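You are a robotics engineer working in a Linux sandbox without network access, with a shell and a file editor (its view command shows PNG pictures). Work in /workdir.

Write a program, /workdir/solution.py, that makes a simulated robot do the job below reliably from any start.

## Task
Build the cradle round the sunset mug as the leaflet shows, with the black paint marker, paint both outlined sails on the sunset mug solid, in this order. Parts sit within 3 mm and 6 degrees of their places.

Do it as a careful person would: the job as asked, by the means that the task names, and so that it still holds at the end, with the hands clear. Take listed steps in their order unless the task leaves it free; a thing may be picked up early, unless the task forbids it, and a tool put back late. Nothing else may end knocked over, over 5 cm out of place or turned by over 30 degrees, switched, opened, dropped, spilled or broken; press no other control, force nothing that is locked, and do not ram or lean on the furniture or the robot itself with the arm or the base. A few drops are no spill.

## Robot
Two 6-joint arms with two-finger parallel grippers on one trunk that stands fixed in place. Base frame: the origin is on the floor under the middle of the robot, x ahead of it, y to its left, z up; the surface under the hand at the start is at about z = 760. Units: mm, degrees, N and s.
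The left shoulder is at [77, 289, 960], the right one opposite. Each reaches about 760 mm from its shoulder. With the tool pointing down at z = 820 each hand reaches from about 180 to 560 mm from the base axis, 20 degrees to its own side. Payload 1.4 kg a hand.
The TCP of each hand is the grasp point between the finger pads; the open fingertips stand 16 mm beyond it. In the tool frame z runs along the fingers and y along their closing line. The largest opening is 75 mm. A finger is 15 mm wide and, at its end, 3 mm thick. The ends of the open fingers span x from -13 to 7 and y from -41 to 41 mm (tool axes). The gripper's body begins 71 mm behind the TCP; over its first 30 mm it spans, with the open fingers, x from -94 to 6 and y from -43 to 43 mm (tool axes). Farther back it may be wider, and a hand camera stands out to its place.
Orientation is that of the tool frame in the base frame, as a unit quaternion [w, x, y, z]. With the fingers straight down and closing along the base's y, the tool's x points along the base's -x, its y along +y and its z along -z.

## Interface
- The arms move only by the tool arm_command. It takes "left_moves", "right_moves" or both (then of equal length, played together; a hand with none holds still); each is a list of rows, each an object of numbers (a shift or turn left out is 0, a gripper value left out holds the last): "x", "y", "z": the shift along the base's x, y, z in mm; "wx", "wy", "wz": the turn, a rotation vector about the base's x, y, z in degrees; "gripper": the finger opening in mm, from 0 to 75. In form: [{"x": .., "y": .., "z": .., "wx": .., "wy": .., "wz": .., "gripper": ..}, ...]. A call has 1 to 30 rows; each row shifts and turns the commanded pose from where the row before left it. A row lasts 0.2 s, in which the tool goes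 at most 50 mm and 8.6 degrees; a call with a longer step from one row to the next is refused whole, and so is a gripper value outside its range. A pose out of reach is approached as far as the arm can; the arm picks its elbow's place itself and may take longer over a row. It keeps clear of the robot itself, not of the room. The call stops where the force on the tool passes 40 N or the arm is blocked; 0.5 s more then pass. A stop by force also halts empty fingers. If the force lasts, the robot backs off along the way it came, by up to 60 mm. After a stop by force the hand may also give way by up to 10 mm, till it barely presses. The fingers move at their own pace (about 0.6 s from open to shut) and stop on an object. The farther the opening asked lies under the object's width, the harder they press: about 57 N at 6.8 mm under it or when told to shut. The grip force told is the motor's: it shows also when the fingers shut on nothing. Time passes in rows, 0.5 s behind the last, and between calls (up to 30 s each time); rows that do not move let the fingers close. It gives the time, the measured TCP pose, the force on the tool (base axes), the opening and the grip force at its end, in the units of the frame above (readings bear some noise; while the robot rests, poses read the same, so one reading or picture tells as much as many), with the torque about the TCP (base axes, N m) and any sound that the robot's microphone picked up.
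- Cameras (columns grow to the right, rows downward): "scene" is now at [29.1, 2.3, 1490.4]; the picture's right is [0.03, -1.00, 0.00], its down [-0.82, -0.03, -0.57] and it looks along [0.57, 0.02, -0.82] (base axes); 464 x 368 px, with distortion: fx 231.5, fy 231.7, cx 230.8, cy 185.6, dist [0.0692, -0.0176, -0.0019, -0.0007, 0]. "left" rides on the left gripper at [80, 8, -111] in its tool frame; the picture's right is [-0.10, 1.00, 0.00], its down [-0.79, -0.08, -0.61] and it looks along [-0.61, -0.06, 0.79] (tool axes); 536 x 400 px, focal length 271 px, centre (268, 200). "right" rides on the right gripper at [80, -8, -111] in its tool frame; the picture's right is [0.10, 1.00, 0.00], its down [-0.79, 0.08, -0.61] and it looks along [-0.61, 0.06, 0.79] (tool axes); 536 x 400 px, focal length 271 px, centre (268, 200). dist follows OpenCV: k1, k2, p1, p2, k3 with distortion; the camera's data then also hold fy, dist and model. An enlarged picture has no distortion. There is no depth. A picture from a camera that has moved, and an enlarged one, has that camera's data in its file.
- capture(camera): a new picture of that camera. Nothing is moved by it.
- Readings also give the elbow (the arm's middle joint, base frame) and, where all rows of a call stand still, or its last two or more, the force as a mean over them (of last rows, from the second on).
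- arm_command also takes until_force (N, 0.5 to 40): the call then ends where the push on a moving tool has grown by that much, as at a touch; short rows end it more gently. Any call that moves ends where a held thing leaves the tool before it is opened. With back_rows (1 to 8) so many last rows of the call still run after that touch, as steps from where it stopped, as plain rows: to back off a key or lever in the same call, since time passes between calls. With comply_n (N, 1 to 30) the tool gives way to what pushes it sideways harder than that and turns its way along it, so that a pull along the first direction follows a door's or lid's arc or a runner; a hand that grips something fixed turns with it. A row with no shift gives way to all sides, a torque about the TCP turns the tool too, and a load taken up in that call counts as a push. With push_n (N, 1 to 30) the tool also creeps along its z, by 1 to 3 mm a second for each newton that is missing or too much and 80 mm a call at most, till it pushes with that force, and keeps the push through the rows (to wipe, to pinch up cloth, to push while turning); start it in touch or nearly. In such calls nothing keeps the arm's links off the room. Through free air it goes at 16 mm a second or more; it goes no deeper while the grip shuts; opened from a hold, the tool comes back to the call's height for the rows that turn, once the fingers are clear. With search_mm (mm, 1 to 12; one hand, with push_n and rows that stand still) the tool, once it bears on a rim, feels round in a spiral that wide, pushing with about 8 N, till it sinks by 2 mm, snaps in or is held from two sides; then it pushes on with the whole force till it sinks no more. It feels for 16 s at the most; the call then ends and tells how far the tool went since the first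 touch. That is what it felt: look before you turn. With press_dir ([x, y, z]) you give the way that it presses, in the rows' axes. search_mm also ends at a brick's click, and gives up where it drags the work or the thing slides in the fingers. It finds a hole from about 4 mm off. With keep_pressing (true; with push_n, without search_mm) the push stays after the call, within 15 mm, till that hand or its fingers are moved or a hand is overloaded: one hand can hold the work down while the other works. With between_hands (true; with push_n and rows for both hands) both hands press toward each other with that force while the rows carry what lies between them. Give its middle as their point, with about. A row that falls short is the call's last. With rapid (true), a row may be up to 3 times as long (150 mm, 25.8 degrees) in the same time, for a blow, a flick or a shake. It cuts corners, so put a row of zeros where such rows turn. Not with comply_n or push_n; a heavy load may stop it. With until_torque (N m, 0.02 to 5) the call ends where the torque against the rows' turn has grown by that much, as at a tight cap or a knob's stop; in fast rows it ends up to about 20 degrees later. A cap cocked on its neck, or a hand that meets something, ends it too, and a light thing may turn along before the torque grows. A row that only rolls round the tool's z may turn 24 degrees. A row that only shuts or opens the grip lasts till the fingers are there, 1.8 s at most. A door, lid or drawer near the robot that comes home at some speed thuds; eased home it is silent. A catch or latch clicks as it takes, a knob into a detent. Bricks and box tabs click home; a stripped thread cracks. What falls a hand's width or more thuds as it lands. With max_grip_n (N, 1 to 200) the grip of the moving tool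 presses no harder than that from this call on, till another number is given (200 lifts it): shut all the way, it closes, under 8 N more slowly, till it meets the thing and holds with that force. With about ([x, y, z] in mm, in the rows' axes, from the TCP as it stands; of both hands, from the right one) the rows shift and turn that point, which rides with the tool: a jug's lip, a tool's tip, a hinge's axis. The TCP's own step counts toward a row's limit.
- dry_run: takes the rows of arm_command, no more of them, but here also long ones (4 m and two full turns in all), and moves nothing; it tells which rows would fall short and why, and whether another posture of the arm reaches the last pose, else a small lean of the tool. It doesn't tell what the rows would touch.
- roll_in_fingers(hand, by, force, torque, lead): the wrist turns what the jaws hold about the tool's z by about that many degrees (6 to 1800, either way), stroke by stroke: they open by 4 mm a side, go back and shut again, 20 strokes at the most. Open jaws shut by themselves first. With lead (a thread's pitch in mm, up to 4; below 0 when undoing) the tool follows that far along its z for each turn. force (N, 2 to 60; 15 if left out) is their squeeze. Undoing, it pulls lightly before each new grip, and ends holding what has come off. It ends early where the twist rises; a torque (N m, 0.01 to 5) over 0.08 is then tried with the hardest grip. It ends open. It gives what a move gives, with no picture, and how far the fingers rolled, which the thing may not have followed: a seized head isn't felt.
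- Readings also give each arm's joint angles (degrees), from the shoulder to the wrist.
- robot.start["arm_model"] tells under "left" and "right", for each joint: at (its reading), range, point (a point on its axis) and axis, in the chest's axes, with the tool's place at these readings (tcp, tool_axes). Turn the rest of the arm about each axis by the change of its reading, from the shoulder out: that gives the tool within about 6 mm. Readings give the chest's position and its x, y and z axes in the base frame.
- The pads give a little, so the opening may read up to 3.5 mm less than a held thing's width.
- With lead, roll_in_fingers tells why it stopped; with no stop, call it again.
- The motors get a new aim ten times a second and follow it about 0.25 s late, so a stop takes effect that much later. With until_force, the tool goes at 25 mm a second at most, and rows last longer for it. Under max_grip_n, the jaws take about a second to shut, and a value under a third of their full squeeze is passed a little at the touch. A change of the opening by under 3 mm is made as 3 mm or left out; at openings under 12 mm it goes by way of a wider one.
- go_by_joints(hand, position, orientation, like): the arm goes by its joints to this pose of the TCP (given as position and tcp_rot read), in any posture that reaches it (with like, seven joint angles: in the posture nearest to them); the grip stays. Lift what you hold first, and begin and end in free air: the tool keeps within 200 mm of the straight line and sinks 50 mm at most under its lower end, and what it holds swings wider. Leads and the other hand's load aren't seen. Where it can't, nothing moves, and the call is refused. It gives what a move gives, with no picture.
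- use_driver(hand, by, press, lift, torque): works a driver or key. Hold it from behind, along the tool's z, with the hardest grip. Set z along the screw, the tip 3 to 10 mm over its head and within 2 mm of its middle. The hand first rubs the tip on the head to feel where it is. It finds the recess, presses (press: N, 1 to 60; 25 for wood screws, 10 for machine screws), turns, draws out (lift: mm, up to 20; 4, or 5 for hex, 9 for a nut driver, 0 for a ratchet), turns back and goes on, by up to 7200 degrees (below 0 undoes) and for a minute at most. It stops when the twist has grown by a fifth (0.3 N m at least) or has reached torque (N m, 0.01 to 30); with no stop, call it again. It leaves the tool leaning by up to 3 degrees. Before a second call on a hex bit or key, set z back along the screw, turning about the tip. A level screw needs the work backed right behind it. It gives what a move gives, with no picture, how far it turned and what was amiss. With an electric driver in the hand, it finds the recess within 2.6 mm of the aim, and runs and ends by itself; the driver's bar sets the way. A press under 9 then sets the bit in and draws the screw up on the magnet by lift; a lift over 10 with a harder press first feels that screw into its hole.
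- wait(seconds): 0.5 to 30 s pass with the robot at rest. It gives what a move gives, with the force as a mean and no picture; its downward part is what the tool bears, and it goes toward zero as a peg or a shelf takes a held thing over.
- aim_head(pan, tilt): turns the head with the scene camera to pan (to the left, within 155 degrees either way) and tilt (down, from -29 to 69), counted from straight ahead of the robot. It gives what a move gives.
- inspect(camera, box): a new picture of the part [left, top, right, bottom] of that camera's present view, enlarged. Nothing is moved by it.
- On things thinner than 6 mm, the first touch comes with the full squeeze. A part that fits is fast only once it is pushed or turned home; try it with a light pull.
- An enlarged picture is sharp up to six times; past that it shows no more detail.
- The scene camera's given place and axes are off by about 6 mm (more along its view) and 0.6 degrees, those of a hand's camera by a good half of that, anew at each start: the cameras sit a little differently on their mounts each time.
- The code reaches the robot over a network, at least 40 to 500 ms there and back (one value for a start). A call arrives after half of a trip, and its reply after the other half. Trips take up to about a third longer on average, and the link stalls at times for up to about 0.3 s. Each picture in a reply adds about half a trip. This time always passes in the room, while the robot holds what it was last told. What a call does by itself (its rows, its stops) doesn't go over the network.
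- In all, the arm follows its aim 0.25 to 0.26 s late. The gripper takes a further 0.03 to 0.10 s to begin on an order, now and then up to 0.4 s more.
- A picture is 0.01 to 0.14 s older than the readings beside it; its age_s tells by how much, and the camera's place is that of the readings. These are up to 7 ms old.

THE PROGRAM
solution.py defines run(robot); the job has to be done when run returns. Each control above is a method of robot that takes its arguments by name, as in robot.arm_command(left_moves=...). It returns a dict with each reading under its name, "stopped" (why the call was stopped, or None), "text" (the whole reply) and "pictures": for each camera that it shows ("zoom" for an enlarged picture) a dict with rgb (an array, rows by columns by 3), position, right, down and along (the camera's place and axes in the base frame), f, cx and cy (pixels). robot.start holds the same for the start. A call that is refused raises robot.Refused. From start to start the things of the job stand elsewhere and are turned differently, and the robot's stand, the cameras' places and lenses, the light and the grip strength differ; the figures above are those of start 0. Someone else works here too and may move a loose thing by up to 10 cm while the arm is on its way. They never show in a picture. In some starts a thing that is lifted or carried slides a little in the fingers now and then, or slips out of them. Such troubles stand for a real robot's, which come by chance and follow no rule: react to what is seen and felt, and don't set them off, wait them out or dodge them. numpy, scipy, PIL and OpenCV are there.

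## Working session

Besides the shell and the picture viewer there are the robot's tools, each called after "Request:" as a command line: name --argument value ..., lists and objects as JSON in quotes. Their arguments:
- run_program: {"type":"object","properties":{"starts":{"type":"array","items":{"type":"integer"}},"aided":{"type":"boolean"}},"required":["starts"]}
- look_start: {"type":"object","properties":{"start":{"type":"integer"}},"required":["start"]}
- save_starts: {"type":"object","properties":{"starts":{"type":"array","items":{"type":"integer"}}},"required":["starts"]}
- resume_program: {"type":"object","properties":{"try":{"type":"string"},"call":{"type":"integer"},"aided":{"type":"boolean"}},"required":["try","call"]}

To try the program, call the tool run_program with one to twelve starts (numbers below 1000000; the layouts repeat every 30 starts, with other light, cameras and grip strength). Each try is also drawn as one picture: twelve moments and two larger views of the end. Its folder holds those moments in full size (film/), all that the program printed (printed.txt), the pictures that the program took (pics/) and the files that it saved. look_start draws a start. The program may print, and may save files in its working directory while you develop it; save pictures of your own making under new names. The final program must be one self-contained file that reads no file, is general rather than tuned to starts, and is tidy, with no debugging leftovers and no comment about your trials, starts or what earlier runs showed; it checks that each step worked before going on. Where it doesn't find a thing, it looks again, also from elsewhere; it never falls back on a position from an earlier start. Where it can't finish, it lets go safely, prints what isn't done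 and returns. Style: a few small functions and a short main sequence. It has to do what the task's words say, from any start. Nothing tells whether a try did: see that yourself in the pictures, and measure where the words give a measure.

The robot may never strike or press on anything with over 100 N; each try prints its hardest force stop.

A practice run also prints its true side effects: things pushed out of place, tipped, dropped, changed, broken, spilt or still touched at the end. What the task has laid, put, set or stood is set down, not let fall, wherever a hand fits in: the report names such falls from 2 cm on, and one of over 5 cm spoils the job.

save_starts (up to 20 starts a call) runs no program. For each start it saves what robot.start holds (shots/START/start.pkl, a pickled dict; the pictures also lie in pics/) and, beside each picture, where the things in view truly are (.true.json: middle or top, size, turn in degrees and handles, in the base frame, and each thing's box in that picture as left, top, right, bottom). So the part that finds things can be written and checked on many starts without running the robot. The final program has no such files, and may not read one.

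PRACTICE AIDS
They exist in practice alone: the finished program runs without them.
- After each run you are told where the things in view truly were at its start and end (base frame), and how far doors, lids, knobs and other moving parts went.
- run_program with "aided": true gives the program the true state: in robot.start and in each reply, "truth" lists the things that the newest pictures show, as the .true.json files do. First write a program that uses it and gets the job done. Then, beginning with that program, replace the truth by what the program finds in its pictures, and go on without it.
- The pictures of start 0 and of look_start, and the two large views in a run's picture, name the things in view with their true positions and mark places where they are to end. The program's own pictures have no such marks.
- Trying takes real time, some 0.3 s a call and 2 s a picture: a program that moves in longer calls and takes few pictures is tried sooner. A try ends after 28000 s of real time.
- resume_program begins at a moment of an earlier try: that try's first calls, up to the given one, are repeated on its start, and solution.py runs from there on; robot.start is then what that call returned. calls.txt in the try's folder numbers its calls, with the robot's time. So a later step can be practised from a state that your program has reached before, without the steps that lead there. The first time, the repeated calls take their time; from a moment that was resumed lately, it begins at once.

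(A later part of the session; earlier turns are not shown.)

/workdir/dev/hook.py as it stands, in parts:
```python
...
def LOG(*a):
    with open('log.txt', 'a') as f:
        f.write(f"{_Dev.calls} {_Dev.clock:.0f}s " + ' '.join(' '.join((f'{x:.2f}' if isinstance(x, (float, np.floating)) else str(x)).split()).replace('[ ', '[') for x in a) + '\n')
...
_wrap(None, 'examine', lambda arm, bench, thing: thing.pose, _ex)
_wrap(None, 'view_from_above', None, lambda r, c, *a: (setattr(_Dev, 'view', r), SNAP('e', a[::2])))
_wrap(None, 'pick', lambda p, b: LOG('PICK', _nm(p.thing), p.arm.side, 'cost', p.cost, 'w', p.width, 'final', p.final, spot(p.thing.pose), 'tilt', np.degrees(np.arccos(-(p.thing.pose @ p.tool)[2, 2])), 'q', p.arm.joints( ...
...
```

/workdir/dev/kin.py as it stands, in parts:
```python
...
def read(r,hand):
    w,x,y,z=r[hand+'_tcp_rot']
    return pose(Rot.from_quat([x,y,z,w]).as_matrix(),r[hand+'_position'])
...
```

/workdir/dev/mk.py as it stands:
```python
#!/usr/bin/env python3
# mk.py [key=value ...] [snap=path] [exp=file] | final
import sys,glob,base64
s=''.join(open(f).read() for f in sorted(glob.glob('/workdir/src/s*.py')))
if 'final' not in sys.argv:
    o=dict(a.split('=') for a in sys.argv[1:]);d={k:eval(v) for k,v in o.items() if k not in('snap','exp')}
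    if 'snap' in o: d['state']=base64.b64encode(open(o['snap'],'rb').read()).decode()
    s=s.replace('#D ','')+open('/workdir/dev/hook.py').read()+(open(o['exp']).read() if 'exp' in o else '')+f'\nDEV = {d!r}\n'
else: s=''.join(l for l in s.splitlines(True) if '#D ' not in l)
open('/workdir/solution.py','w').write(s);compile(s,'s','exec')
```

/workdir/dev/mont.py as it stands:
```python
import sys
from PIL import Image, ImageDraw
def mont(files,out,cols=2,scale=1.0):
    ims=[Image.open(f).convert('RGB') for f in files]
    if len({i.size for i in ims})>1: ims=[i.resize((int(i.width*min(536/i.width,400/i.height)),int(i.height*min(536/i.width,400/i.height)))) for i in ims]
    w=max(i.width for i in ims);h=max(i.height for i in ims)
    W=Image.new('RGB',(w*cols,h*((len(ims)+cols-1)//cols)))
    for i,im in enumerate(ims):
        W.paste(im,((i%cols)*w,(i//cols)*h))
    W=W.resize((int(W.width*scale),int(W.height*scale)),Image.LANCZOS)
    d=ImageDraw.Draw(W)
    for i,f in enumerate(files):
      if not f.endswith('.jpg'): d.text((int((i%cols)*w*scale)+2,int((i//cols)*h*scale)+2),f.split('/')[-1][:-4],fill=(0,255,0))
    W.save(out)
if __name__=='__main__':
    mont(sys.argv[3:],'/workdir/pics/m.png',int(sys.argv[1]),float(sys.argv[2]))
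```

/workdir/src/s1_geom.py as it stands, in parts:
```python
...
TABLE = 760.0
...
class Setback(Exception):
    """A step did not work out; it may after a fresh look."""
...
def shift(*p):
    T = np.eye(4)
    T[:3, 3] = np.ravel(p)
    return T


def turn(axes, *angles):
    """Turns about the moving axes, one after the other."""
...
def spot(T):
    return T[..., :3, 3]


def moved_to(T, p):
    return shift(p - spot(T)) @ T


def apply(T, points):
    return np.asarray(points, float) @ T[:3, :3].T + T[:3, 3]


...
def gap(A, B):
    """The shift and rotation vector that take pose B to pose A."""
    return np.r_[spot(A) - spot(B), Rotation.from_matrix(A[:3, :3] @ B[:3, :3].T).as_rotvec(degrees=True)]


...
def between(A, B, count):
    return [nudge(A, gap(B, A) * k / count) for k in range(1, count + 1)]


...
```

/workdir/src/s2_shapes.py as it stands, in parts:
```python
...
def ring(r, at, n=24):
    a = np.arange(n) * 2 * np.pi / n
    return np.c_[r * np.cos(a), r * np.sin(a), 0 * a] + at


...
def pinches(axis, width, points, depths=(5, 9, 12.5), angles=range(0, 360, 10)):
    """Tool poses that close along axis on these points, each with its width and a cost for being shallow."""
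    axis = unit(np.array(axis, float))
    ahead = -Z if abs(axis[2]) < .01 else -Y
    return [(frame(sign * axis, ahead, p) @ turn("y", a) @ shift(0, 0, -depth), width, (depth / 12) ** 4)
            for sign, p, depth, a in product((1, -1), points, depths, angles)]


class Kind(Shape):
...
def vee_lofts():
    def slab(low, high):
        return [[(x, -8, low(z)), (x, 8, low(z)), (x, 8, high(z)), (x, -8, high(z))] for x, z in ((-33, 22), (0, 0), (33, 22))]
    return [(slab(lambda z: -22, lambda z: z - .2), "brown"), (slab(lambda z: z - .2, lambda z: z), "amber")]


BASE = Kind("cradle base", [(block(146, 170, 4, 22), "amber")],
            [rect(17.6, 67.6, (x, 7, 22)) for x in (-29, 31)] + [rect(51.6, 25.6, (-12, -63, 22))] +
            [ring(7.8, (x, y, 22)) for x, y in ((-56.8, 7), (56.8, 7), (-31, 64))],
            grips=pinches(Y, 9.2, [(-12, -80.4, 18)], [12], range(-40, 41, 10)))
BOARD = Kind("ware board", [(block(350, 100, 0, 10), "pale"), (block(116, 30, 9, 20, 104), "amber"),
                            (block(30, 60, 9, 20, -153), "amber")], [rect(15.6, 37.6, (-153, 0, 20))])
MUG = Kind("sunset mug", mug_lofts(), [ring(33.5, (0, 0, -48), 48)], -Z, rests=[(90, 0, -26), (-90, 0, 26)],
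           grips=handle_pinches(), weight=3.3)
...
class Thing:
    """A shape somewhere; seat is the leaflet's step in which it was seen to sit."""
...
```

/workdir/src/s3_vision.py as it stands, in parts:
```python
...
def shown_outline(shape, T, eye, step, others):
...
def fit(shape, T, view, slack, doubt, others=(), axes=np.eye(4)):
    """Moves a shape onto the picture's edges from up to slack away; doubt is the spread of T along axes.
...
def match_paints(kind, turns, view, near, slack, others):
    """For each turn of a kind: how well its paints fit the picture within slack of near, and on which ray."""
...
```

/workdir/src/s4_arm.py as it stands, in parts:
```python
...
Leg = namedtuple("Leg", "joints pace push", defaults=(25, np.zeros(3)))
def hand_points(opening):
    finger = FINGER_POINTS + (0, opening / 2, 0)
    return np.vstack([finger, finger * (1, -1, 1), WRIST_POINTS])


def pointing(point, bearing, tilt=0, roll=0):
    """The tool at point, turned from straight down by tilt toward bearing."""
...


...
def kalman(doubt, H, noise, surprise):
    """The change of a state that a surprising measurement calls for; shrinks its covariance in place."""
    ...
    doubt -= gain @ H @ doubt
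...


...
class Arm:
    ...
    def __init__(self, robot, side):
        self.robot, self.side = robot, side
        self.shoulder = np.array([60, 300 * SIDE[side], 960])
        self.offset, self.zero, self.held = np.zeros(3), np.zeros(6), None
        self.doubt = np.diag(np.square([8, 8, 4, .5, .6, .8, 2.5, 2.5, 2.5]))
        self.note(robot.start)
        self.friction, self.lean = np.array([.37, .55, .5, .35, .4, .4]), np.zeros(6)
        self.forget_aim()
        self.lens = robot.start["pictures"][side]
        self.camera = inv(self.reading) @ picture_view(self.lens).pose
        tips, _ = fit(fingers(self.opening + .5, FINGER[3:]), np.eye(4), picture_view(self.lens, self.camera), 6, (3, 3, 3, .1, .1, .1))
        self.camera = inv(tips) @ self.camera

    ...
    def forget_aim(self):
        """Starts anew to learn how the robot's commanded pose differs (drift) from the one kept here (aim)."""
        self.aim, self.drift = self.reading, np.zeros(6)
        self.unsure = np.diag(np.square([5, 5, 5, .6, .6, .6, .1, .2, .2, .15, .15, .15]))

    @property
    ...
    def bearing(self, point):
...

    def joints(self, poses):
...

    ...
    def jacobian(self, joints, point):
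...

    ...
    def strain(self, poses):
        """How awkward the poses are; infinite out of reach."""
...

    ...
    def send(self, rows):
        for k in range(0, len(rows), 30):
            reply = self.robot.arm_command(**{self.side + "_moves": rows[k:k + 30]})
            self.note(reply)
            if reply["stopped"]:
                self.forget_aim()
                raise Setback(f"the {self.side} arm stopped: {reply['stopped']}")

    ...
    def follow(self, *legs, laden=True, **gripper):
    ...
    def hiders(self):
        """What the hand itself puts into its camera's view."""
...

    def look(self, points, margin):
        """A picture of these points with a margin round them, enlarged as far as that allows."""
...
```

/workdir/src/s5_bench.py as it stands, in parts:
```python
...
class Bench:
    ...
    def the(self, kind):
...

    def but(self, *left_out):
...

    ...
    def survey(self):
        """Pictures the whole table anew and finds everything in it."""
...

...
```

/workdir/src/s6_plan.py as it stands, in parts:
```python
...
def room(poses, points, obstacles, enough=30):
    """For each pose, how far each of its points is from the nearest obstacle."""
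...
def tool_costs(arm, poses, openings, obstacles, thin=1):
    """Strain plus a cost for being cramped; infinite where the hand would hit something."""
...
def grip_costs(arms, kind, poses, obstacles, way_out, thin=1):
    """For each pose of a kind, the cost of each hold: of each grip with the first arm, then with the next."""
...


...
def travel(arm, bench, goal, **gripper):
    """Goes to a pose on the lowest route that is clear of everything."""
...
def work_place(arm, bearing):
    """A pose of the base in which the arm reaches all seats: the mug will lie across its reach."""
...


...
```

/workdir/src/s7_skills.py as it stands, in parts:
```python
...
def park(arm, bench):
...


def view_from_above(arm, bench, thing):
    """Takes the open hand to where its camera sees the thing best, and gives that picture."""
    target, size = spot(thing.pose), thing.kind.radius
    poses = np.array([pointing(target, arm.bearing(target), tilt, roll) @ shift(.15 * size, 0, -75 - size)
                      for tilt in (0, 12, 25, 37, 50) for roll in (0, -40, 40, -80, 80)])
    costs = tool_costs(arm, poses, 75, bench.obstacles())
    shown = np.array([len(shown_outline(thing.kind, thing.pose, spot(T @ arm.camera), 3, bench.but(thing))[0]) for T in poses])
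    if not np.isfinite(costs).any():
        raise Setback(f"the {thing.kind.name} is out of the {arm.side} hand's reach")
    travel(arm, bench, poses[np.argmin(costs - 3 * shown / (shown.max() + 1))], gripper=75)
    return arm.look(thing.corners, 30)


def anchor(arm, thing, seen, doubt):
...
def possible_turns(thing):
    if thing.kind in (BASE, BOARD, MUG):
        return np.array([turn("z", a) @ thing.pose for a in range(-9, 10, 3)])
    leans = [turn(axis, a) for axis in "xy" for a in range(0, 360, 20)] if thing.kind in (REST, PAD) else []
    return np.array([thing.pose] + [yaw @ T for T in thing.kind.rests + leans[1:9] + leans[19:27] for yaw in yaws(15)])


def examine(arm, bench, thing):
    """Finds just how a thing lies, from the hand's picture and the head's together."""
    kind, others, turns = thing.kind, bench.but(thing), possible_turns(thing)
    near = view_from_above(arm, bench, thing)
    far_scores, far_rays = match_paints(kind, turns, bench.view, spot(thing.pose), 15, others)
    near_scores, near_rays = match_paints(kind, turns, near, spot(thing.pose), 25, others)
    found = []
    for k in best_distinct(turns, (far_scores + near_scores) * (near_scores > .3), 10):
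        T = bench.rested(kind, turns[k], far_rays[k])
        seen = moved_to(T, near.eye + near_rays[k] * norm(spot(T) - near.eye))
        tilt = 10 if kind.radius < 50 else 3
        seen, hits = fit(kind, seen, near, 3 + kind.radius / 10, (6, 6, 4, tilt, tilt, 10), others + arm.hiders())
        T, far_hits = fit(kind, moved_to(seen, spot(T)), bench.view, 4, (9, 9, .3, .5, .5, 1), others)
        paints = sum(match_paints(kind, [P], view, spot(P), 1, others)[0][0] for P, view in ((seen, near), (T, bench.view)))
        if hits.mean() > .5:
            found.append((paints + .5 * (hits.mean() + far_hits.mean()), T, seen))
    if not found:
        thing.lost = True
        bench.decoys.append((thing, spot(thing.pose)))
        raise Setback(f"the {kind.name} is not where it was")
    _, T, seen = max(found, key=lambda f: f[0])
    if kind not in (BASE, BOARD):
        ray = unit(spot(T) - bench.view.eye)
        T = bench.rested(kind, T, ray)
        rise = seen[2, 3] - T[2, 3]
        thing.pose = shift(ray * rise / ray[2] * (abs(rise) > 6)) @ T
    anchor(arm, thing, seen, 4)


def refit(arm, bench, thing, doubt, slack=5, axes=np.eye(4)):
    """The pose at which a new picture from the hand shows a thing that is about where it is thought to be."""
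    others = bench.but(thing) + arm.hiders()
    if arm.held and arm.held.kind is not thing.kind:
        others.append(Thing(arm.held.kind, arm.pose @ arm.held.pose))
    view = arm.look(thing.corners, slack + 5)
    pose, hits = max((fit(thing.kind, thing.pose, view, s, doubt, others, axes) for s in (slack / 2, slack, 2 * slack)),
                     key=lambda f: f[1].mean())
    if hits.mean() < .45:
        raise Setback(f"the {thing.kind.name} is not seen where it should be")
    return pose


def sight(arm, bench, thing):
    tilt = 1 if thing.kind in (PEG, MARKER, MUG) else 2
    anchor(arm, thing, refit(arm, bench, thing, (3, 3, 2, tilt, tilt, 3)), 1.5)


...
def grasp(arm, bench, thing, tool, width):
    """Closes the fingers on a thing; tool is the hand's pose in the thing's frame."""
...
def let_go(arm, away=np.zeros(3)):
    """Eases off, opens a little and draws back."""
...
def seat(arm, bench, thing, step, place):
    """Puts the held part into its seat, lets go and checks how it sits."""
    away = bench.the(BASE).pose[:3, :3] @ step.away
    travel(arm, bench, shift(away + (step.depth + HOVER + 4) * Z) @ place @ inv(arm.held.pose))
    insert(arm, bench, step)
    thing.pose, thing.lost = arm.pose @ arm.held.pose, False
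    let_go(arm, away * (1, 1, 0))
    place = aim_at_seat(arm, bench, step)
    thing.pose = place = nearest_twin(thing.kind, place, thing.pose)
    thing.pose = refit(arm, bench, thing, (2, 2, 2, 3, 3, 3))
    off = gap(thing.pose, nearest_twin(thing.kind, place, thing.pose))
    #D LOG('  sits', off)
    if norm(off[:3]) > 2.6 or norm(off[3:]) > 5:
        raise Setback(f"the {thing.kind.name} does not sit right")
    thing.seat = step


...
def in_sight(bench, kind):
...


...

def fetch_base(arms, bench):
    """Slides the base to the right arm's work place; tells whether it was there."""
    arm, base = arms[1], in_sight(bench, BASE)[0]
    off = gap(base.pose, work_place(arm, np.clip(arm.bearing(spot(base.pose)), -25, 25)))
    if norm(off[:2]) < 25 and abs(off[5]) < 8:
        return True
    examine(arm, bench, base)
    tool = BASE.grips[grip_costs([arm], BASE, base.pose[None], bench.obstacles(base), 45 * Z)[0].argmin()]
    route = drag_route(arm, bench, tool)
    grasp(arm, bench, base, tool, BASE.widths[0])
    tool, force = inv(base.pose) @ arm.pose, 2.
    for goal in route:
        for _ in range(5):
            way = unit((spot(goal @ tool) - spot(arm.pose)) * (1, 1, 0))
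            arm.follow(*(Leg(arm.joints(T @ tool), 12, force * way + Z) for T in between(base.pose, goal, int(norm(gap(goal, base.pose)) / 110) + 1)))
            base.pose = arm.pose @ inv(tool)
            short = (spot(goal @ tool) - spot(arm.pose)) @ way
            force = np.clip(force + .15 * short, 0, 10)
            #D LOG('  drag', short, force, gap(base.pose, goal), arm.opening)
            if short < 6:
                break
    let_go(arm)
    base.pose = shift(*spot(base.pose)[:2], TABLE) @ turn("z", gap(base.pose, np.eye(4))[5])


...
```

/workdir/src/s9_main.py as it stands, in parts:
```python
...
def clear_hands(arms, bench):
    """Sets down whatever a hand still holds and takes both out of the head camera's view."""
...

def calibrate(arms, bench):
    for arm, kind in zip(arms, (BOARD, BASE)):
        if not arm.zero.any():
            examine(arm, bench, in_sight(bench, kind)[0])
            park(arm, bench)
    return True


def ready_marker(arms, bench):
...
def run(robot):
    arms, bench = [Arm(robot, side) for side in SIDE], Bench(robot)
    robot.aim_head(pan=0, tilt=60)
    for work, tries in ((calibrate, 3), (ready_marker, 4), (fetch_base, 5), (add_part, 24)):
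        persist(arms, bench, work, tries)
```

View /workdir/pics/m.png

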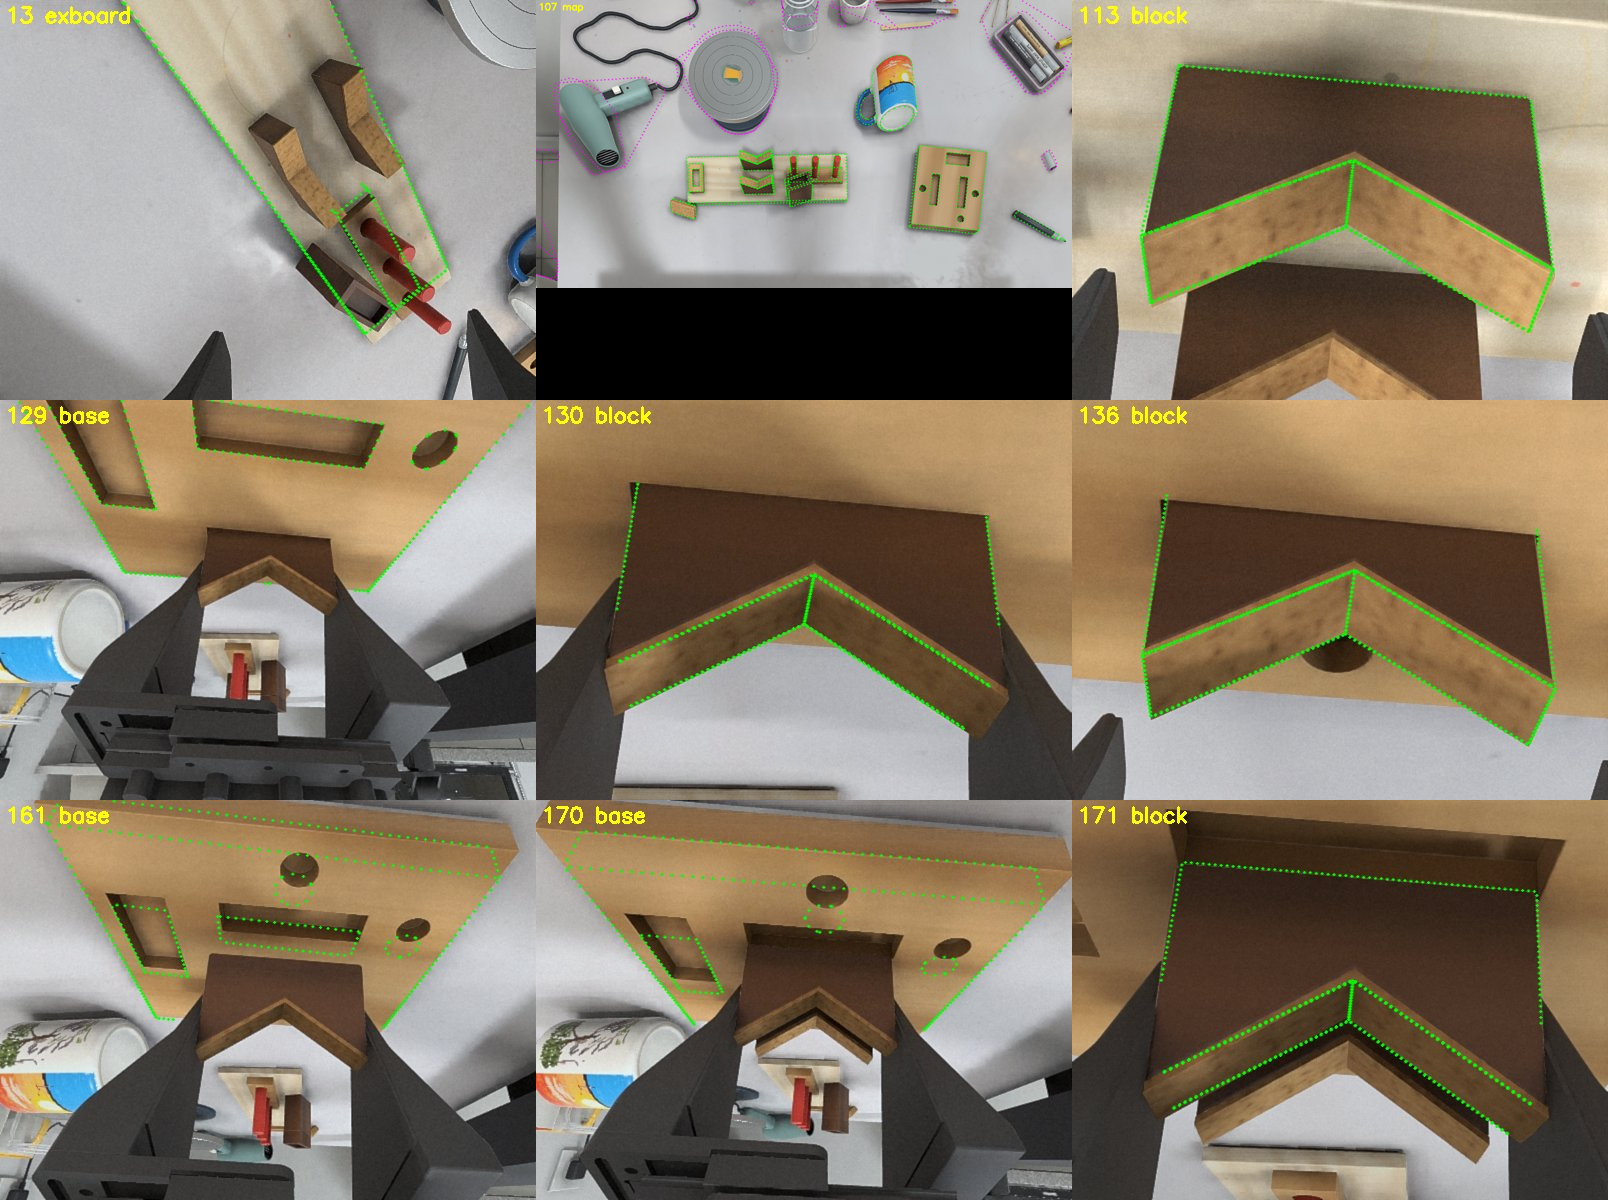

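```bash
cd /workdir && cat > dev/ed.py <<'E'
import glob
def rep(old,new,n=1):
    fs=[f for f in glob.glob('/workdir/src/s*.py')+['/workdir/dev/hook.py'] if old in open(f).read()]
    c=sum(open(f).read().count(old) for f in fs)
    if c!=n: print('!!! count',c,repr(old[:70]));return
    for f in fs:
        s=open(f).read();open(f,'w').write(s.replace(old,new))
def func(name,new):
    "replace a top-level def/class or a method (name 'Class.m') by new text"
    import ast
    for f in glob.glob('/workdir/src/s*.py'):
        s=open(f).read();body=ast.parse(s).body;n=None
        for part in name.split('.'):
            n=next((x for x in body if getattr(x,'name',0)==part),None)
            if not n: break
            body=n.body
        if n:
            L=s.split('\n');L[n.lineno-1:n.end_lineno+(0 if new else 2-name.count('.'))]=new.strip('\n').split('\n') if new else [];open(f,'w').write('\n'.join(L));return
    print('!!! no',name)
E
cd dev; python3 - <<'E'
from ed import *
rep('lambda z: z - .2), "brown"), (slab(lambda z: z - .2,','lambda z: z - 2.2), "brown"), (slab(lambda z: z - 2.2,')
rep("grips=pinches(Y, 9.2, [(-12, -80.4, 18)], [12], range(-40, 41, 10)))","grips=pinches(Y, 9.2, [(-12, -80.4, 17)], [12], range(-40, 41, 10)) + pinches(X, 42.4, [(1, 3, 17)], [12], (-20, 0, 20)))")
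func('view_from_above','''
def view_from_above(arm, bench, thing):
    """Takes the open hand to where its camera sees the thing best, and gives that picture."""
    target, size = spot(thing.pose), thing.kind.radius
    poses = np.array([pointing(target, arm.bearing(target), tilt, roll) @ shift(.15 * size + .6 * far, 0, -75 - size - far)
                      for tilt, roll, far in product((0, 12, 25, 37, 50), (0, -40, 40, -80, 80), (0, 60, 150))])
    costs = tool_costs(arm, poses, 75, bench.obstacles()) + norm(spot(poses) - target, axis=1) / 80
    shown = np.array([len(shown_outline(thing.kind, thing.pose, spot(T @ arm.camera), 3, bench.but(thing))[0]) for T in poses])
    if not np.isfinite(costs).any():
        raise Setback(f"the {thing.kind.name} is out of the {arm.side} hand's reach")
    travel(arm, bench, poses[np.argmin(costs - 3 * shown / (shown.max() + 1))], gripper=75)
    return arm.look(thing.corners, 40 if thing.kind is BASE else 30)
''')
func('anchor','''
def anchor(arm, thing, seen):
    """Makes arm and thing agree. The hand sees better how a small thing is turned, the head the base."""
    if thing.kind is BASE:
        arm.calibrate(seen, thing.pose)
    else:
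        arm.offset = arm.offset + spot(thing.pose) - spot(seen)
        thing.pose = moved_to(seen, spot(thing.pose))
''')
func('Arm.correct','''
    def calibrate(self, seen, known):
        """Updates offset and zero so that what the hand's camera has seen lies where it is known to be."""
        riding = inv(self.pose) @ seen
        H = np.c_[np.eye(6, 3), self.jacobian(self.joints(self.pose), spot(seen))]
        self.doubt += np.diag(np.square([1.5] * 3 + [.03] * 3 + [.1] * 3))
        self.zero = self.zero + kalman(self.doubt, H, [.1] * 3 + [.25] * 3, gap(known, seen))[3:]
        self.offset = self.calibrated_offset = self.offset + spot(known) - spot(self.pose @ riding)
''')
rep('''        self.offset, self.zero, self.held = np.zeros(3), np.zeros(6), None
''','''        self.offset = self.calibrated_offset = np.zeros(3)
        self.zero, self.held = np.zeros(6), None
''')
rep("if thing.kind in (BASE, BOARD, MUG):","if thing.kind in (BASE, MUG):")
rep("    if kind not in (BASE, BOARD):\n        ray","    if kind is not BASE:\n        ray")
rep("anchor(arm, thing, seen, 4)","anchor(arm, thing, seen)");rep("tilt, 3)), 1.5)","tilt, 3)))")
rep('''    near = view_from_above(arm, bench, thing)
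''','''    arm.offset = arm.calibrated_offset
    near = view_from_above(arm, bench, thing)
''')
rep("match_paints(kind, turns, near, spot(thing.pose), 25, others)","match_paints(kind, turns, near, spot(thing.pose), 16 + kind.radius / 4, others)")
rep('''    away = bench.the(BASE).pose[:3, :3] @ step.away
    travel''','''    away, arm.offset = bench.the(BASE).pose[:3, :3] @ step.away, arm.calibrated_offset
    travel''')
func('refit','''
def refit(arm, bench, thing, doubt, slack=5, axes=np.eye(4)):
    """The pose at which a new picture from the hand shows a thing that is about where it is thought to be."""
    others = bench.but(thing) + arm.hiders()
    if arm.held and arm.held.kind is not thing.kind:
        others.append(Thing(arm.held.kind, arm.pose @ arm.held.pose))
    view, best = arm.look(thing.corners, slack + 7), (.45, None)
    for start in np.vstack([np.zeros(3), ring(1, 0, 6), ring(2, 0, 8)]):
        pose, hits = fit(thing.kind, shift(view.pose[:3, :3] @ start * slack) @ thing.pose, view, slack, doubt, others, axes)
        best = max(best, (hits.mean() - .03 * norm(start), pose), key=lambda b: b[0])
        if best[0] > .88:
            break
    if best[1] is None:
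        raise Setback(f"the {thing.kind.name} is not seen where it should be")
    return best[1]
''')
func('drag_route','''
def drag_route(arm, bench, tool, turning):
    """Poses through which the base slides to a clear work place."""
    base, obstacles = bench.the(BASE), bench.obstacles(bench.the(BASE))
    points = np.vstack([BASE.points, apply(tool, hand_points(10)[::4])])
    bearings = np.arange(-20, 21, 2)
    ends = np.array([work_place(arm, b) for b in bearings])
    end = ends[np.argmax(room(ends, points, obstacles, 60).min(1) - abs(bearings))]
    end, best = end if turning else moved_to(base.pose, spot(end) + 30 * X), (0, None)
    for aside in range(-60, 61, 15):
        via = shift(aside * Y) @ between(base.pose, end, 2)[0]
        poses = np.array(between(base.pose, via, 14) + between(via, end, 14))
        if np.isfinite(arm.strain(poses @ tool)).all():
            free = room(poses, points, obstacles, 45).min(1)
            best = max(best, (free.min() + free.mean() / 3 - abs(aside) / 20, [via, end]), key=lambda b: b[0])
    if best[1] is None:
        raise Setback("no clear way for the cradle base")
    return best[1]
''')
func('fetch_base','''
def drag(arm, base, route):
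    tool, force = inv(base.pose) @ arm.pose, np.zeros(3)
    for goal in route:
        for _ in range(4):
            way = between(base.pose, goal, int(norm(gap(goal, base.pose)) / 110) + 1)
            arm.follow(*(Leg(arm.joints(T @ tool), 12, force) for T in way))
            base.pose = arm.pose @ inv(tool)
            short = (spot(goal @ tool) - spot(arm.pose)) * (1, 1, 0)
            #D LOG('  drag', short, force, gap(base.pose, goal), arm.opening)
            if norm(short) < 14:
                break
            force = (force + .12 * short).clip(-8, 8)
    let_go(arm)
    base.pose = shift(*spot(base.pose)[:2], TABLE) @ turn("z", gap(base.pose, np.eye(4))[5])


def fetch_base(arms, bench):
    """Draws the base near by its edge, or turns it to the work place by its middle; tells whether it was there."""
    arm, base = arms[1], in_sight(bench, BASE)[0]
    place = work_place(arm, np.clip(arm.bearing(spot(base.pose)), -25, 25))
    off = gap(base.pose, place)
    if norm(off[:2]) < 25 and abs(off[5]) < 8 or any(t.seat for t in bench.things):
        return True
    examine(arm, bench, base)
    near = norm(off[:2]) < 110
    costs = grip_costs([arm], BASE, np.array([base.pose, place][:1 + near]), bench.obstacles(base), 45 * Z).sum(0)
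    grip = np.where((BASE.widths > 20) == near, costs, np.inf).argmin()
    route = drag_route(arm, bench, BASE.grips[grip], near)
    grasp(arm, bench, base, BASE.grips[grip], BASE.widths[grip])
    drag(arm, base, route)
''')
func('persist','''
def persist(arms, bench, stages, moves):
    """Looks at the table and makes a move in the first stage that is not done, till all are."""
    trouble = "it took too many moves"
    for _ in range(moves):
        try:
            clear_hands(arms, bench)
            bench.survey()
            if all(stage(arms, bench) for stage in stages):
                return
        except Setback as setback:
            trouble = setback
            print("Trying again:", setback)
    raise Setback(trouble)
''')
func('calibrate','''
def calibrate(arms, bench):
    for arm in arms:
        if not arm.zero.any():
            examine(arm, bench, in_sight(bench, BASE)[0])
            park(arm, bench)
    return True
''')
rep('''    for work, tries in ((calibrate, 3), (ready_marker, 4), (fetch_base, 5), (add_part, 24)):
        persist(arms, bench, work, tries)
''','''    persist(arms, bench, (calibrate, ready_marker, fetch_base, add_part), 40)
''')
rep('''            if reply["stopped"]:
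                self.forget_aim()
''','''            if reply["stopped"]:
                self.aim, self.drift = self.reading, np.zeros(6)
''')
rep('''        self.forget_aim()
''','''        self.aim, self.drift = self.reading, np.zeros(6)
        self.unsure = np.diag(np.square([5, 5, 5, .6, .6, .6, .1, .2, .2, .15, .15, .15]))
''')
func('Arm.forget_aim','')
E
cd ..; dev/mk.py setbacks=3 until=1100; cat > dev/l <<'E'
#!/bin/bash
# compact log: l run [pattern]
grep -E "${2:-PICK|SETBACK|SEATED|sits|STOPPED|SOUND|Error|File}" /workdir/runs/$1*/log.txt | sed 's/\.\([] ]\)/\1/g' | cut -c1-${3:-150}
E
chmod +x dev/l
```

```text
(no output)
```

Request:
run_program --starts '[0,1]'

```text
start 0: the program ran to its end; ended at 576 s after 261 calls; force stops 0; side effects: none; picture: runs/024_start0/film.png
truly, at the start (base frame, mm): vee block middle [410.0, 102.0, 792.0], turned -88.0 degrees; vee block middle [462.0, 103.0, 792.0], turned -88.0 degrees; stop peg middle [438.0, 25.0, 802.0], turned -88.0 degrees; stop peg middle [439.0, -19.0, 802.0], turned -88.0 degrees; stop peg middle [440.0, -63.0, 802.0], turned -88.0 degrees; hand rest middle [393.0, 14.0, 803.0], turned -161.0 degrees; cork pad middle [368.0, 264.0, 772.0], turned -18.0 degrees; sunset mug middle [590.0, -165.0, 792.0], turned -83.0 degrees; black paint marker middle [454.0, -217.0, 766.0], turned 144.0 degrees; small ware board middle [436.0, 85.0, 770.0], turned -88.0 degrees; wheel head middle [615.0, 150.0, 816.0], turned to -0.0 degrees (shut 0.0, open 360.0); banding wheel middle [615.0, 150.0, 780.0], turned -90.0 degrees; cradle base middle [575.0, -355.0, 771.0], turned -90.0 degrees
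truly, at the end (base frame, mm): vee block middle [387.0, -260.0, 795.0], turned -180.0 degrees; vee block middle [388.0, -321.0, 795.0], turned -179.0 degrees; stop peg middle [438.0, 25.0, 802.0], turned -88.0 degrees; stop peg middle [439.0, -19.0, 802.0], turned -88.0 degrees; stop peg middle [331.0, -323.0, 805.0], turned -7.0 degrees; hand rest middle [393.0, 14.0, 803.0], turned -160.0 degrees; cork pad middle [368.0, 264.0, 772.0], turned -18.0 degrees; sunset mug middle [366.0, -291.0, 844.0], turned 1.0 degrees; black paint marker middle [334.0, -495.0, 766.0], turned -29.0 degrees; cap of the black marker middle [482.0, -535.0, 766.0], turned -64.0 degrees; test tile middle [480.0, -690.0, 763.0], turned -82.0 degrees; cradle base middle [394.0, -292.0, 771.0], turned 0.0 degrees; hair dryer middle [553.0, 405.0, 789.0], turned -152.0 degrees
truly, parts that move: wheel head turns from 0 (shut) to 360 (open) degrees: -0 at the start, -0 to -0 on the way, -0 at the end; hair dryer switch slides from 0 (shut) to 16 (open) mm: -0 at the start, -0 to -0 on the way, -0 at the end; nib of the black marker slides from 0 (shut) to 3 (open) mm: -0 at the start, -0 to -0 on the way, -0 at the end
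Trying again: the right arm stopped: stopped in row 18 (right hand): the held thing left the tool; the commanded pose is now the measured one
Trying again: the right arm stopped: stopped in row 7 (right hand): the held thing left the tool; the commanded pose is now the measured one
Trying again: the vee block is not where it was
ABORT setbacks ('no cradle base in sight',)
clock 573.2 calls 261

start 1: the program ran to its end; ended at 669 s after 332 calls; force stops 0; side effects: mug is still touched; picture: runs/024_start1/film.png
truly, at the start (base frame, mm): vee block middle [471.0, 106.0, 792.0], turned -91.0 degrees; vee block middle [523.0, 106.0, 792.0], turned -91.0 degrees; stop peg middle [496.0, 28.0, 802.0], turned -91.0 degrees; stop peg middle [496.0, -16.0, 802.0], turned -91.0 degrees; stop peg middle [496.0, -60.0, 802.0], turned -91.0 degrees; hand rest middle [429.0, 163.0, 793.0], turned 14.0 degrees; cork pad middle [574.0, 219.0, 773.0], turned -15.0 degrees; sunset mug middle [640.0, -165.0, 792.0], turned -83.0 degrees; black paint marker middle [527.0, -244.0, 766.0], turned 139.0 degrees; hair dryer middle [603.0, 405.0, 789.0], turned -152.0 degrees; cradle base middle [625.0, -355.0, 771.0], turned -90.0 degrees; small ware board middle [497.0, 88.0, 770.0], turned -91.0 degrees; hair dryer switch middle [648.0, 396.0, 805.0], slid to -0.0 (shut 0.0, open 16.0)
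truly, at the end (base frame, mm): vee block middle [375.0, -315.0, 795.0], turned 177.0 degrees; vee block middle [378.0, -254.0, 795.0], turned -3.0 degrees; stop peg middle [497.0, 28.0, 802.0], turned -90.0 degrees; stop peg middle [496.0, -16.0, 802.0], turned -90.0 degrees; stop peg middle [318.0, -313.0, 805.0], turned -52.0 degrees; hand rest middle [429.0, 163.0, 793.0], turned 14.0 degrees; cork pad middle [574.0, 219.0, 773.0], turned -15.0 degrees; sunset mug middle [355.0, -289.0, 844.0], turned -3.0 degrees; black paint marker middle [318.0, -501.0, 766.0], turned -30.0 degrees; cradle base middle [383.0, -286.0, 771.0], turned -3.0 degrees; small ware board middle [497.0, 88.0, 770.0], turned -90.0 degrees
truly, parts that move: hair dryer switch slides from 0 (shut) to 16 (open) mm: -0 at the start, -0 to -0 on the way, -0 at the end; wheel head turns from 0 (shut) to 360 (open) degrees: -0 at the start, -0 to -0 on the way, -0 at the end; nib of the black marker slides from 0 (shut) to 3 (open) mm: -0 at the start, -0 to -0 on the way, -0 at the end
Trying again: the black paint marker is not seen where it should be
Trying again: the right arm stopped: stopped in row 14 (right hand): the held thing left the tool; the commanded pose is now the measured one
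Trying again: the sunset mug does not sit right
ABORT setbacks ('the sunset mug is not seen where it should be',)
clock 668.7 calls 332
```

```bash
cd /workdir && dev/l 024_start0; dev/l 024_start1; dev/l 024_start1 'drag|examined base'
```

```text
20 64s PICK marker right cost 5.33 w 12 final False [450.9 -222.6 766.1] tilt 20.11 q [9 38 99 32 18 -41] put [330 -500 766]
57 161s STOPPED stopped in row 18 (right hand): the held thing left the tool; the commanded pose is now the measured one
57 161s SETBACK the right arm stopped: stopped in row 18 (right hand): the held thing left the tool; the commanded pose is now the measured one
91 228s PICK block right cost 1.78 w 16 final True [408.1 99.8 793.4] tilt 21.03 q [45 57 59 50 17 -44] put [389 -266.3 793.8]
118 286s sits [-0.8 -0.3 1.2 -0.3 0.2 0.2]
118 286s SEATED block
128 303s PICK block right cost 2.56 w 66 final True [459.9 100.6 794.2] tilt 29.57 q [47 68 41 51 -19 43] put [384 -327.9 790.7]
164 382s sits [-0.4 0.2 0.8 1.6 0.2 -0.7]
164 382s SEATED block
175 405s PICK peg right cost 0.45 w 14 final True [439.8 -67 801.1] tilt 1.05 q [26 48 70 63 1 80] put [326.6 -329.1 800.2]
201 461s sits [-1.2 -0 1.4 -0.8 1.5 -0.2]
201 461s SEATED peg
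211 476s PICK mug right cost 3.98 w 9 final True [590.9 -189.9 802 ] tilt 41.90 q [27 70 48 40 -32 11] put [382.7 -297 839.8]
241 547s STOPPED stopped in row 7 (right hand): the held thing left the tool; the commanded pose is now the measured one
241 547s SETBACK the right arm stopped: stopped in row 7 (right hand): the held thing left the tool; the commanded pose is now the measured one
253 569s SETBACK the vee block is not where it was
261 573s SETBACK no cradle base in sight
20 53s PICK marker right cost 5.97 w 12 final False [541.7 -257.5 766 ] tilt 30.18 q [3 46 87 29 23 -47] put [330 -520 766]
23 61s SETBACK the black paint marker is not seen where it should be
33 75s PICK marker right cost 4.87 w 12 final False [491.3 -252.1 766.9] tilt 7.03 q [10 52 74 53 6 -34] put [330 -520 766]
70 162s STOPPED stopped in row 14 (right hand): the held thing left the tool; the commanded pose is now the measured one
70 162s SETBACK the right arm stopped: stopped in row 14 (right hand): the held thing left the tool; the commanded pose is now the measured one
125 262s PICK block left cost 4.57 w 66 final False [543.6 93 778.5] tilt 20.20 q [-23 55 63 47 9 -22] put [310 0 782]
151 320s PICK block right cost 0.68 w 66 final True [296.5 2.4 782.2] tilt 1.01 q [48 35 103 43 1 103] put [387.3 -271.3 793.8]
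175 374s sits [-0.5 0.3 -0.3 -0.8 0.1 0.3]
175 374s SEATED block
187 394s PICK block left cost 4.12 w 66 final False [489.6 93.6 779 ] tilt 10.30 q [-24 53 67 55 5 -24] put [310 0 782]
211 445s PICK block right cost 0.40 w 66 final True [301.4 -0.6 782.5] tilt 1.28 q [48 39 95 47 -0 68] put [383.7 -331 795.1]
230 480s sits [-0.4 -0.8 -0.4 0.8 -0.5 -0 ]
230 480s SEATED block
241 498s PICK peg right cost 0.74 w 14 final True [513.1 -76.1 803.1] tilt 1.14 q [24 59 50 72 -1 91] put [326.5 -329.4 804.5]
266 546s sits [-0.4 0.6 1.2 0.7 1.4 -0.4]
266 546s SEATED peg
276 557s PICK mug right cost 5.43 w 9 final True [654.6 -201 802 ] tilt 49.38 q [27 73 47 25 -35 -3] put [384.7 -300.9 843.7]
317 644s sits [2.6 -1.3 -3.6 0.1 0.3 -1.1]
317 644s SETBACK the sunset mug does not sit right
329 661s PICK mug right cost 1.92 w 9 final True [406.5 -327.2 812.5] tilt 7.60 q [-6 17 121 50 -2 53] put [384.6 -300.8 843.8]
332 669s SETBACK the sunset mug is not seen where it should be
13 29s examined base [0 0 0 0 0 0] off [0.9 -12 -5.3] zero [-0.3 0.6 0.3 -4.4 0.2 1.2]
17 44s examined base [0 0 0 0 0 0] off [6.9 -17.2 -1 ] zero [-0.7 0.2 -0.1 -1.6 0.2 5.4]
59 127s examined base [0 0 0 0 0 0] off [5.7 -16.2 -1.3] zero [-0.6 0.2 -0.1 -1.8 -0.1 5.5]
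68 158s drag [-14.9 -1.7 0 ] [0 0 0] [19.3 1.3 0.8 0.4 -2.9 -2 ] 9.10
69 159s drag [-8.2 -0.4 0 ] [-1.8 -0.2 0 ] [11.7 0.1 0.4 0.5 -1.7 -1.8] 9.10
80 174s examined base [0 0 0 0 0 0] off [7 -17.4 -4.4] zero [-0.6 -0.4 -0.1 -1.1 -0.1 5.6]
86 189s drag [-21.9 20.3 0 ] [0 0 0] [29.4 -24.3 -1.8 -3.1 -4.9 -3.7] 9.40
87 191s drag [-15.1 13.3 0 ] [-2.6 2.4 0 ] [22.2 -16.8 -1.4 -2.2 -3.6 -3.9] 9.40
88 192s drag [-3.5 3.6 0 ] [-4.4 4 0 ] [9.2 -6.1 -0.4 -0.4 -1 -4.1] 9.60
89 195s drag [-6 6.1 0 ] [-4.4 4 0 ] [14.3 -10.2 -3.6 -0.8 -1.3 -6 ] 10.30
102 211s examined base [0 0 0 0 0 0] off [3 -17.7 -3.6] zero [-0.3 -0.5 -0.9 -0.4 0.1 5.9]
109 233s drag [-2.5 -5.3 -0 ] [0 0 0] [2.4 6 0.7 1.5 0.1 -2.9] 42.90
111 241s drag [0.4 1.4 -0 ] [0 0 0] [-0.5 -1.8 0.9 -0.5 0.2 -2.8] 42.80
```

```bash
cd /workdir && dev/l 024_start0 . | awk '$1>=209 && $1<=250'; dev/l 024_start1 'insert|grasped|miss' | awk '$1>=240'; cd runs; python3 ../dev/mont.py 3 1 024_start1/v0123* 024_start1/v0125* 024_start1/v0276* 024_start1/v0279* $(ls 024_start1/v02[89]*jpg | head -3) 024_start1/v0317* 024_start0/v02[45]*map* 
```

```text
209 468s survey lost: [] base [391.4 -299.1 89.8]
211 476s examined mug [-0.5 0.2 0.7 -0.6 -0.8 -0.9] off [-21 6.9 -1.1] zero [-0.2 0.3 -0.8 -1.8 -2.7 -0.9]
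211 476s PICK mug right cost 3.98 w 9 final True [590.9 -189.9 802 ] tilt 41.90 q [27 70 48 40 -32 11] put [382.7 -297 839.8]
214 484s refit mug 0.69 443 [-6.3 3.1 2 0.2 -0.1 0.5]
215 490s miss [-0.6 -0 1.4] sunk 6.43
218 494s grasped 7.90 [-5.7 3.8 4.6 -0.4 0.5 0.2]
220 497s refit mug 0.73 379 [0.8 4.5 1.2 -1 0.1 0.7]
224 508s refit base 0.99 141 [1.5 1.3 -0.8 0.3 -0.1 0.2]
225 508s refit mug 0.68 396 [2.2 1.2 -3.6 -0.8 6 -0.8]
227 516s refit base 0.95 149 [0.1 -1.2 -2.8 -2.2 -1.7 -0.2]
228 516s refit mug 0.67 402 [0.7 0.3 2 0.4 -2.5 -0.2]
228 516s insert 0 off [1.7 2.3 3.9 0.9 -2 0.1] trim [-0.1 -1.5 0 0 0 -0.2]
230 522s refit base 0.98 133 [0.1 -1.4 0.1 -1.8 -0.8 -0.2]
231 522s refit mug 0.68 392 [0.1 0.5 1.7 1.2 -1.7 0.2]
231 522s insert 1 off [2.9 1.8 4 1.4 -2.2 0.5] trim [-2 -2.2 0 0 0 -0.4]
233 529s refit base 0.92 139 [-0 -0.3 -0.4 -1.5 -0.7 -0.3]
234 529s refit mug 0.70 388 [-5.8 -0.3 -0.4 1.5 2.4 -0.2]
234 529s insert 2 off [2.7 0.4 4.3 1.9 1.3 -0.2] trim [-3.7 -3 0 0 0 -0.4]
236 535s refit base 0.86 145 [3.3 -2.1 -3.9 -1.3 -0.2 0 ]
237 535s refit mug 0.68 392 [-0.2 -1.9 -0.1 -1.8 -3.5 -1.1]
237 535s insert 3 off [2.4 -1.3 7.4 -1.6 -5.3 -0.7] trim [-5.8 -3.8 0 0 0 -0.7]
239 543s refit base 0.90 63 [-0.8 0.2 0.6 -0.7 0.5 -0.2]
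240 543s refit mug 0.66 405 [2.3 1.6 2.6 2.7 -0.1 -0.4]
240 543s insert 4 off [2.4 -4.6 3.9 2.5 -2.5 -0.6] trim [-7.4 -1.5 0 0 0 -0.5]
241 547s STOPPED stopped in row 7 (right hand): the held thing left the tool; the commanded pose is now the measured one
241 547s SETBACK the right arm stopped: stopped in row 7 (right hand): the held thing left the tool; the commanded pose is now the measured one
247 517s miss [0.7 0.5 0.4] sunk 0
248 518s grasped 12.60 [0.6 0.2 -0.2 0.4 -0 -0.2]
257 533s insert 0 off [0.3 2.8 11.2 0.1 -0.4 0.2] trim [-0.5 -1.6 0 0 0 -0.1]
260 538s insert 1 off [-0.8 0.4 4.1 0.2 -0.4 0 ] trim [0.1 -2 0 0 0 -0 ]
280 570s miss [-0.4 -0.1 3.1] sunk 5.42
281 574s miss [1 1.8 3.7] sunk 5.42
282 579s miss [0.3 0.6 2.4] sunk 5.42
283 584s miss [-2.1 1.2 2.4] sunk 5.42
286 587s grasped 7.70 [-7.1 4.6 5 -0.8 0.2 0.4]
296 607s insert 0 off [0.5 2.2 -0.8 -0.1 -1.1 -2.1] trim [-1.1 -1.5 0 0 0 -0.1]
299 613s insert 1 off [3.2 0.9 -3.5 0.2 1.1 1 ] trim [-1.6 -1.8 0 0 0 -0.1]
302 618s insert 2 off [1.1 0.2 0.1 -0.4 -1.2 0.5] trim [-2.2 -1.6 0 0 0 -0.2]
305 624s insert 3 off [2.1 -0.4 -1.2 0.3 -0.7 -0 ] trim [-3.8 -0.8 0 0 0 -0.3]
308 630s insert 4 off [1.5 0.7 -3 -0.3 -1.1 0.1] trim [-4.8 -1.2 0 0 0 -0.3]
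311 636s insert 5 off [-0.2 -0.1 -1.2 0.3 -0.3 -0.3] trim [-3.8 -0.8 0 0 0 -0.3]Traceback (most recent call last):
  File "/workdir/runs/../dev/mont.py", line 16, in <module>
    mont(sys.argv[3:],'/workdir/pics/m.png',int(sys.argv[1]),float(sys.argv[2]))
    ~~~~^^^^^^^^^^^^^^^^^^^^^^^^^^^^^^^^^^^^^^^^^^^^^^^^^^^^^^^^^^^^^^^^^^^^^^^^
  File "/workdir/runs/../dev/mont.py", line 4, in mont
    ims=[Image.open(f).convert('RGB') for f in files]
         ~~~~~~~~~~^^^
    fp = builtins.open(filename, "rb")
FileNotFoundError: [Errno 2] No such file or directory: '024_start1/v0123*'
```

```bash
cd /workdir && cat > dev/v <<'E'
#!/usr/bin/env python3
# v cols scale run:n,n,n run:n ...   (nearest picture at or before n)
import sys,glob,subprocess
fs=[]
for a in sys.argv[3:]:
    r,ns=a.split(':');r=r.split('/');L=sorted(glob.glob(f'/workdir/runs/{int(r[0]):03d}_*'+(f'start{r[1]}' if r[1:] else '')+'/v*.jpg'))
    for n in ns.split(','):
        k=int(''.join(c for c in n if c.isdigit()));tag=''.join(c for c in n if not c.isdigit())
        fs.append([f for f in L if int(f.split('/')[-1][1:5])<=k and tag in f.split('/')[-1]][-1])
subprocess.run(['python3','/workdir/dev/mont.py',*sys.argv[1:3],*fs])
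E
dev/v 3 1 24/1:123,125,276,279 24/0:220,227,228,249,253
```

```text
(no output)
```

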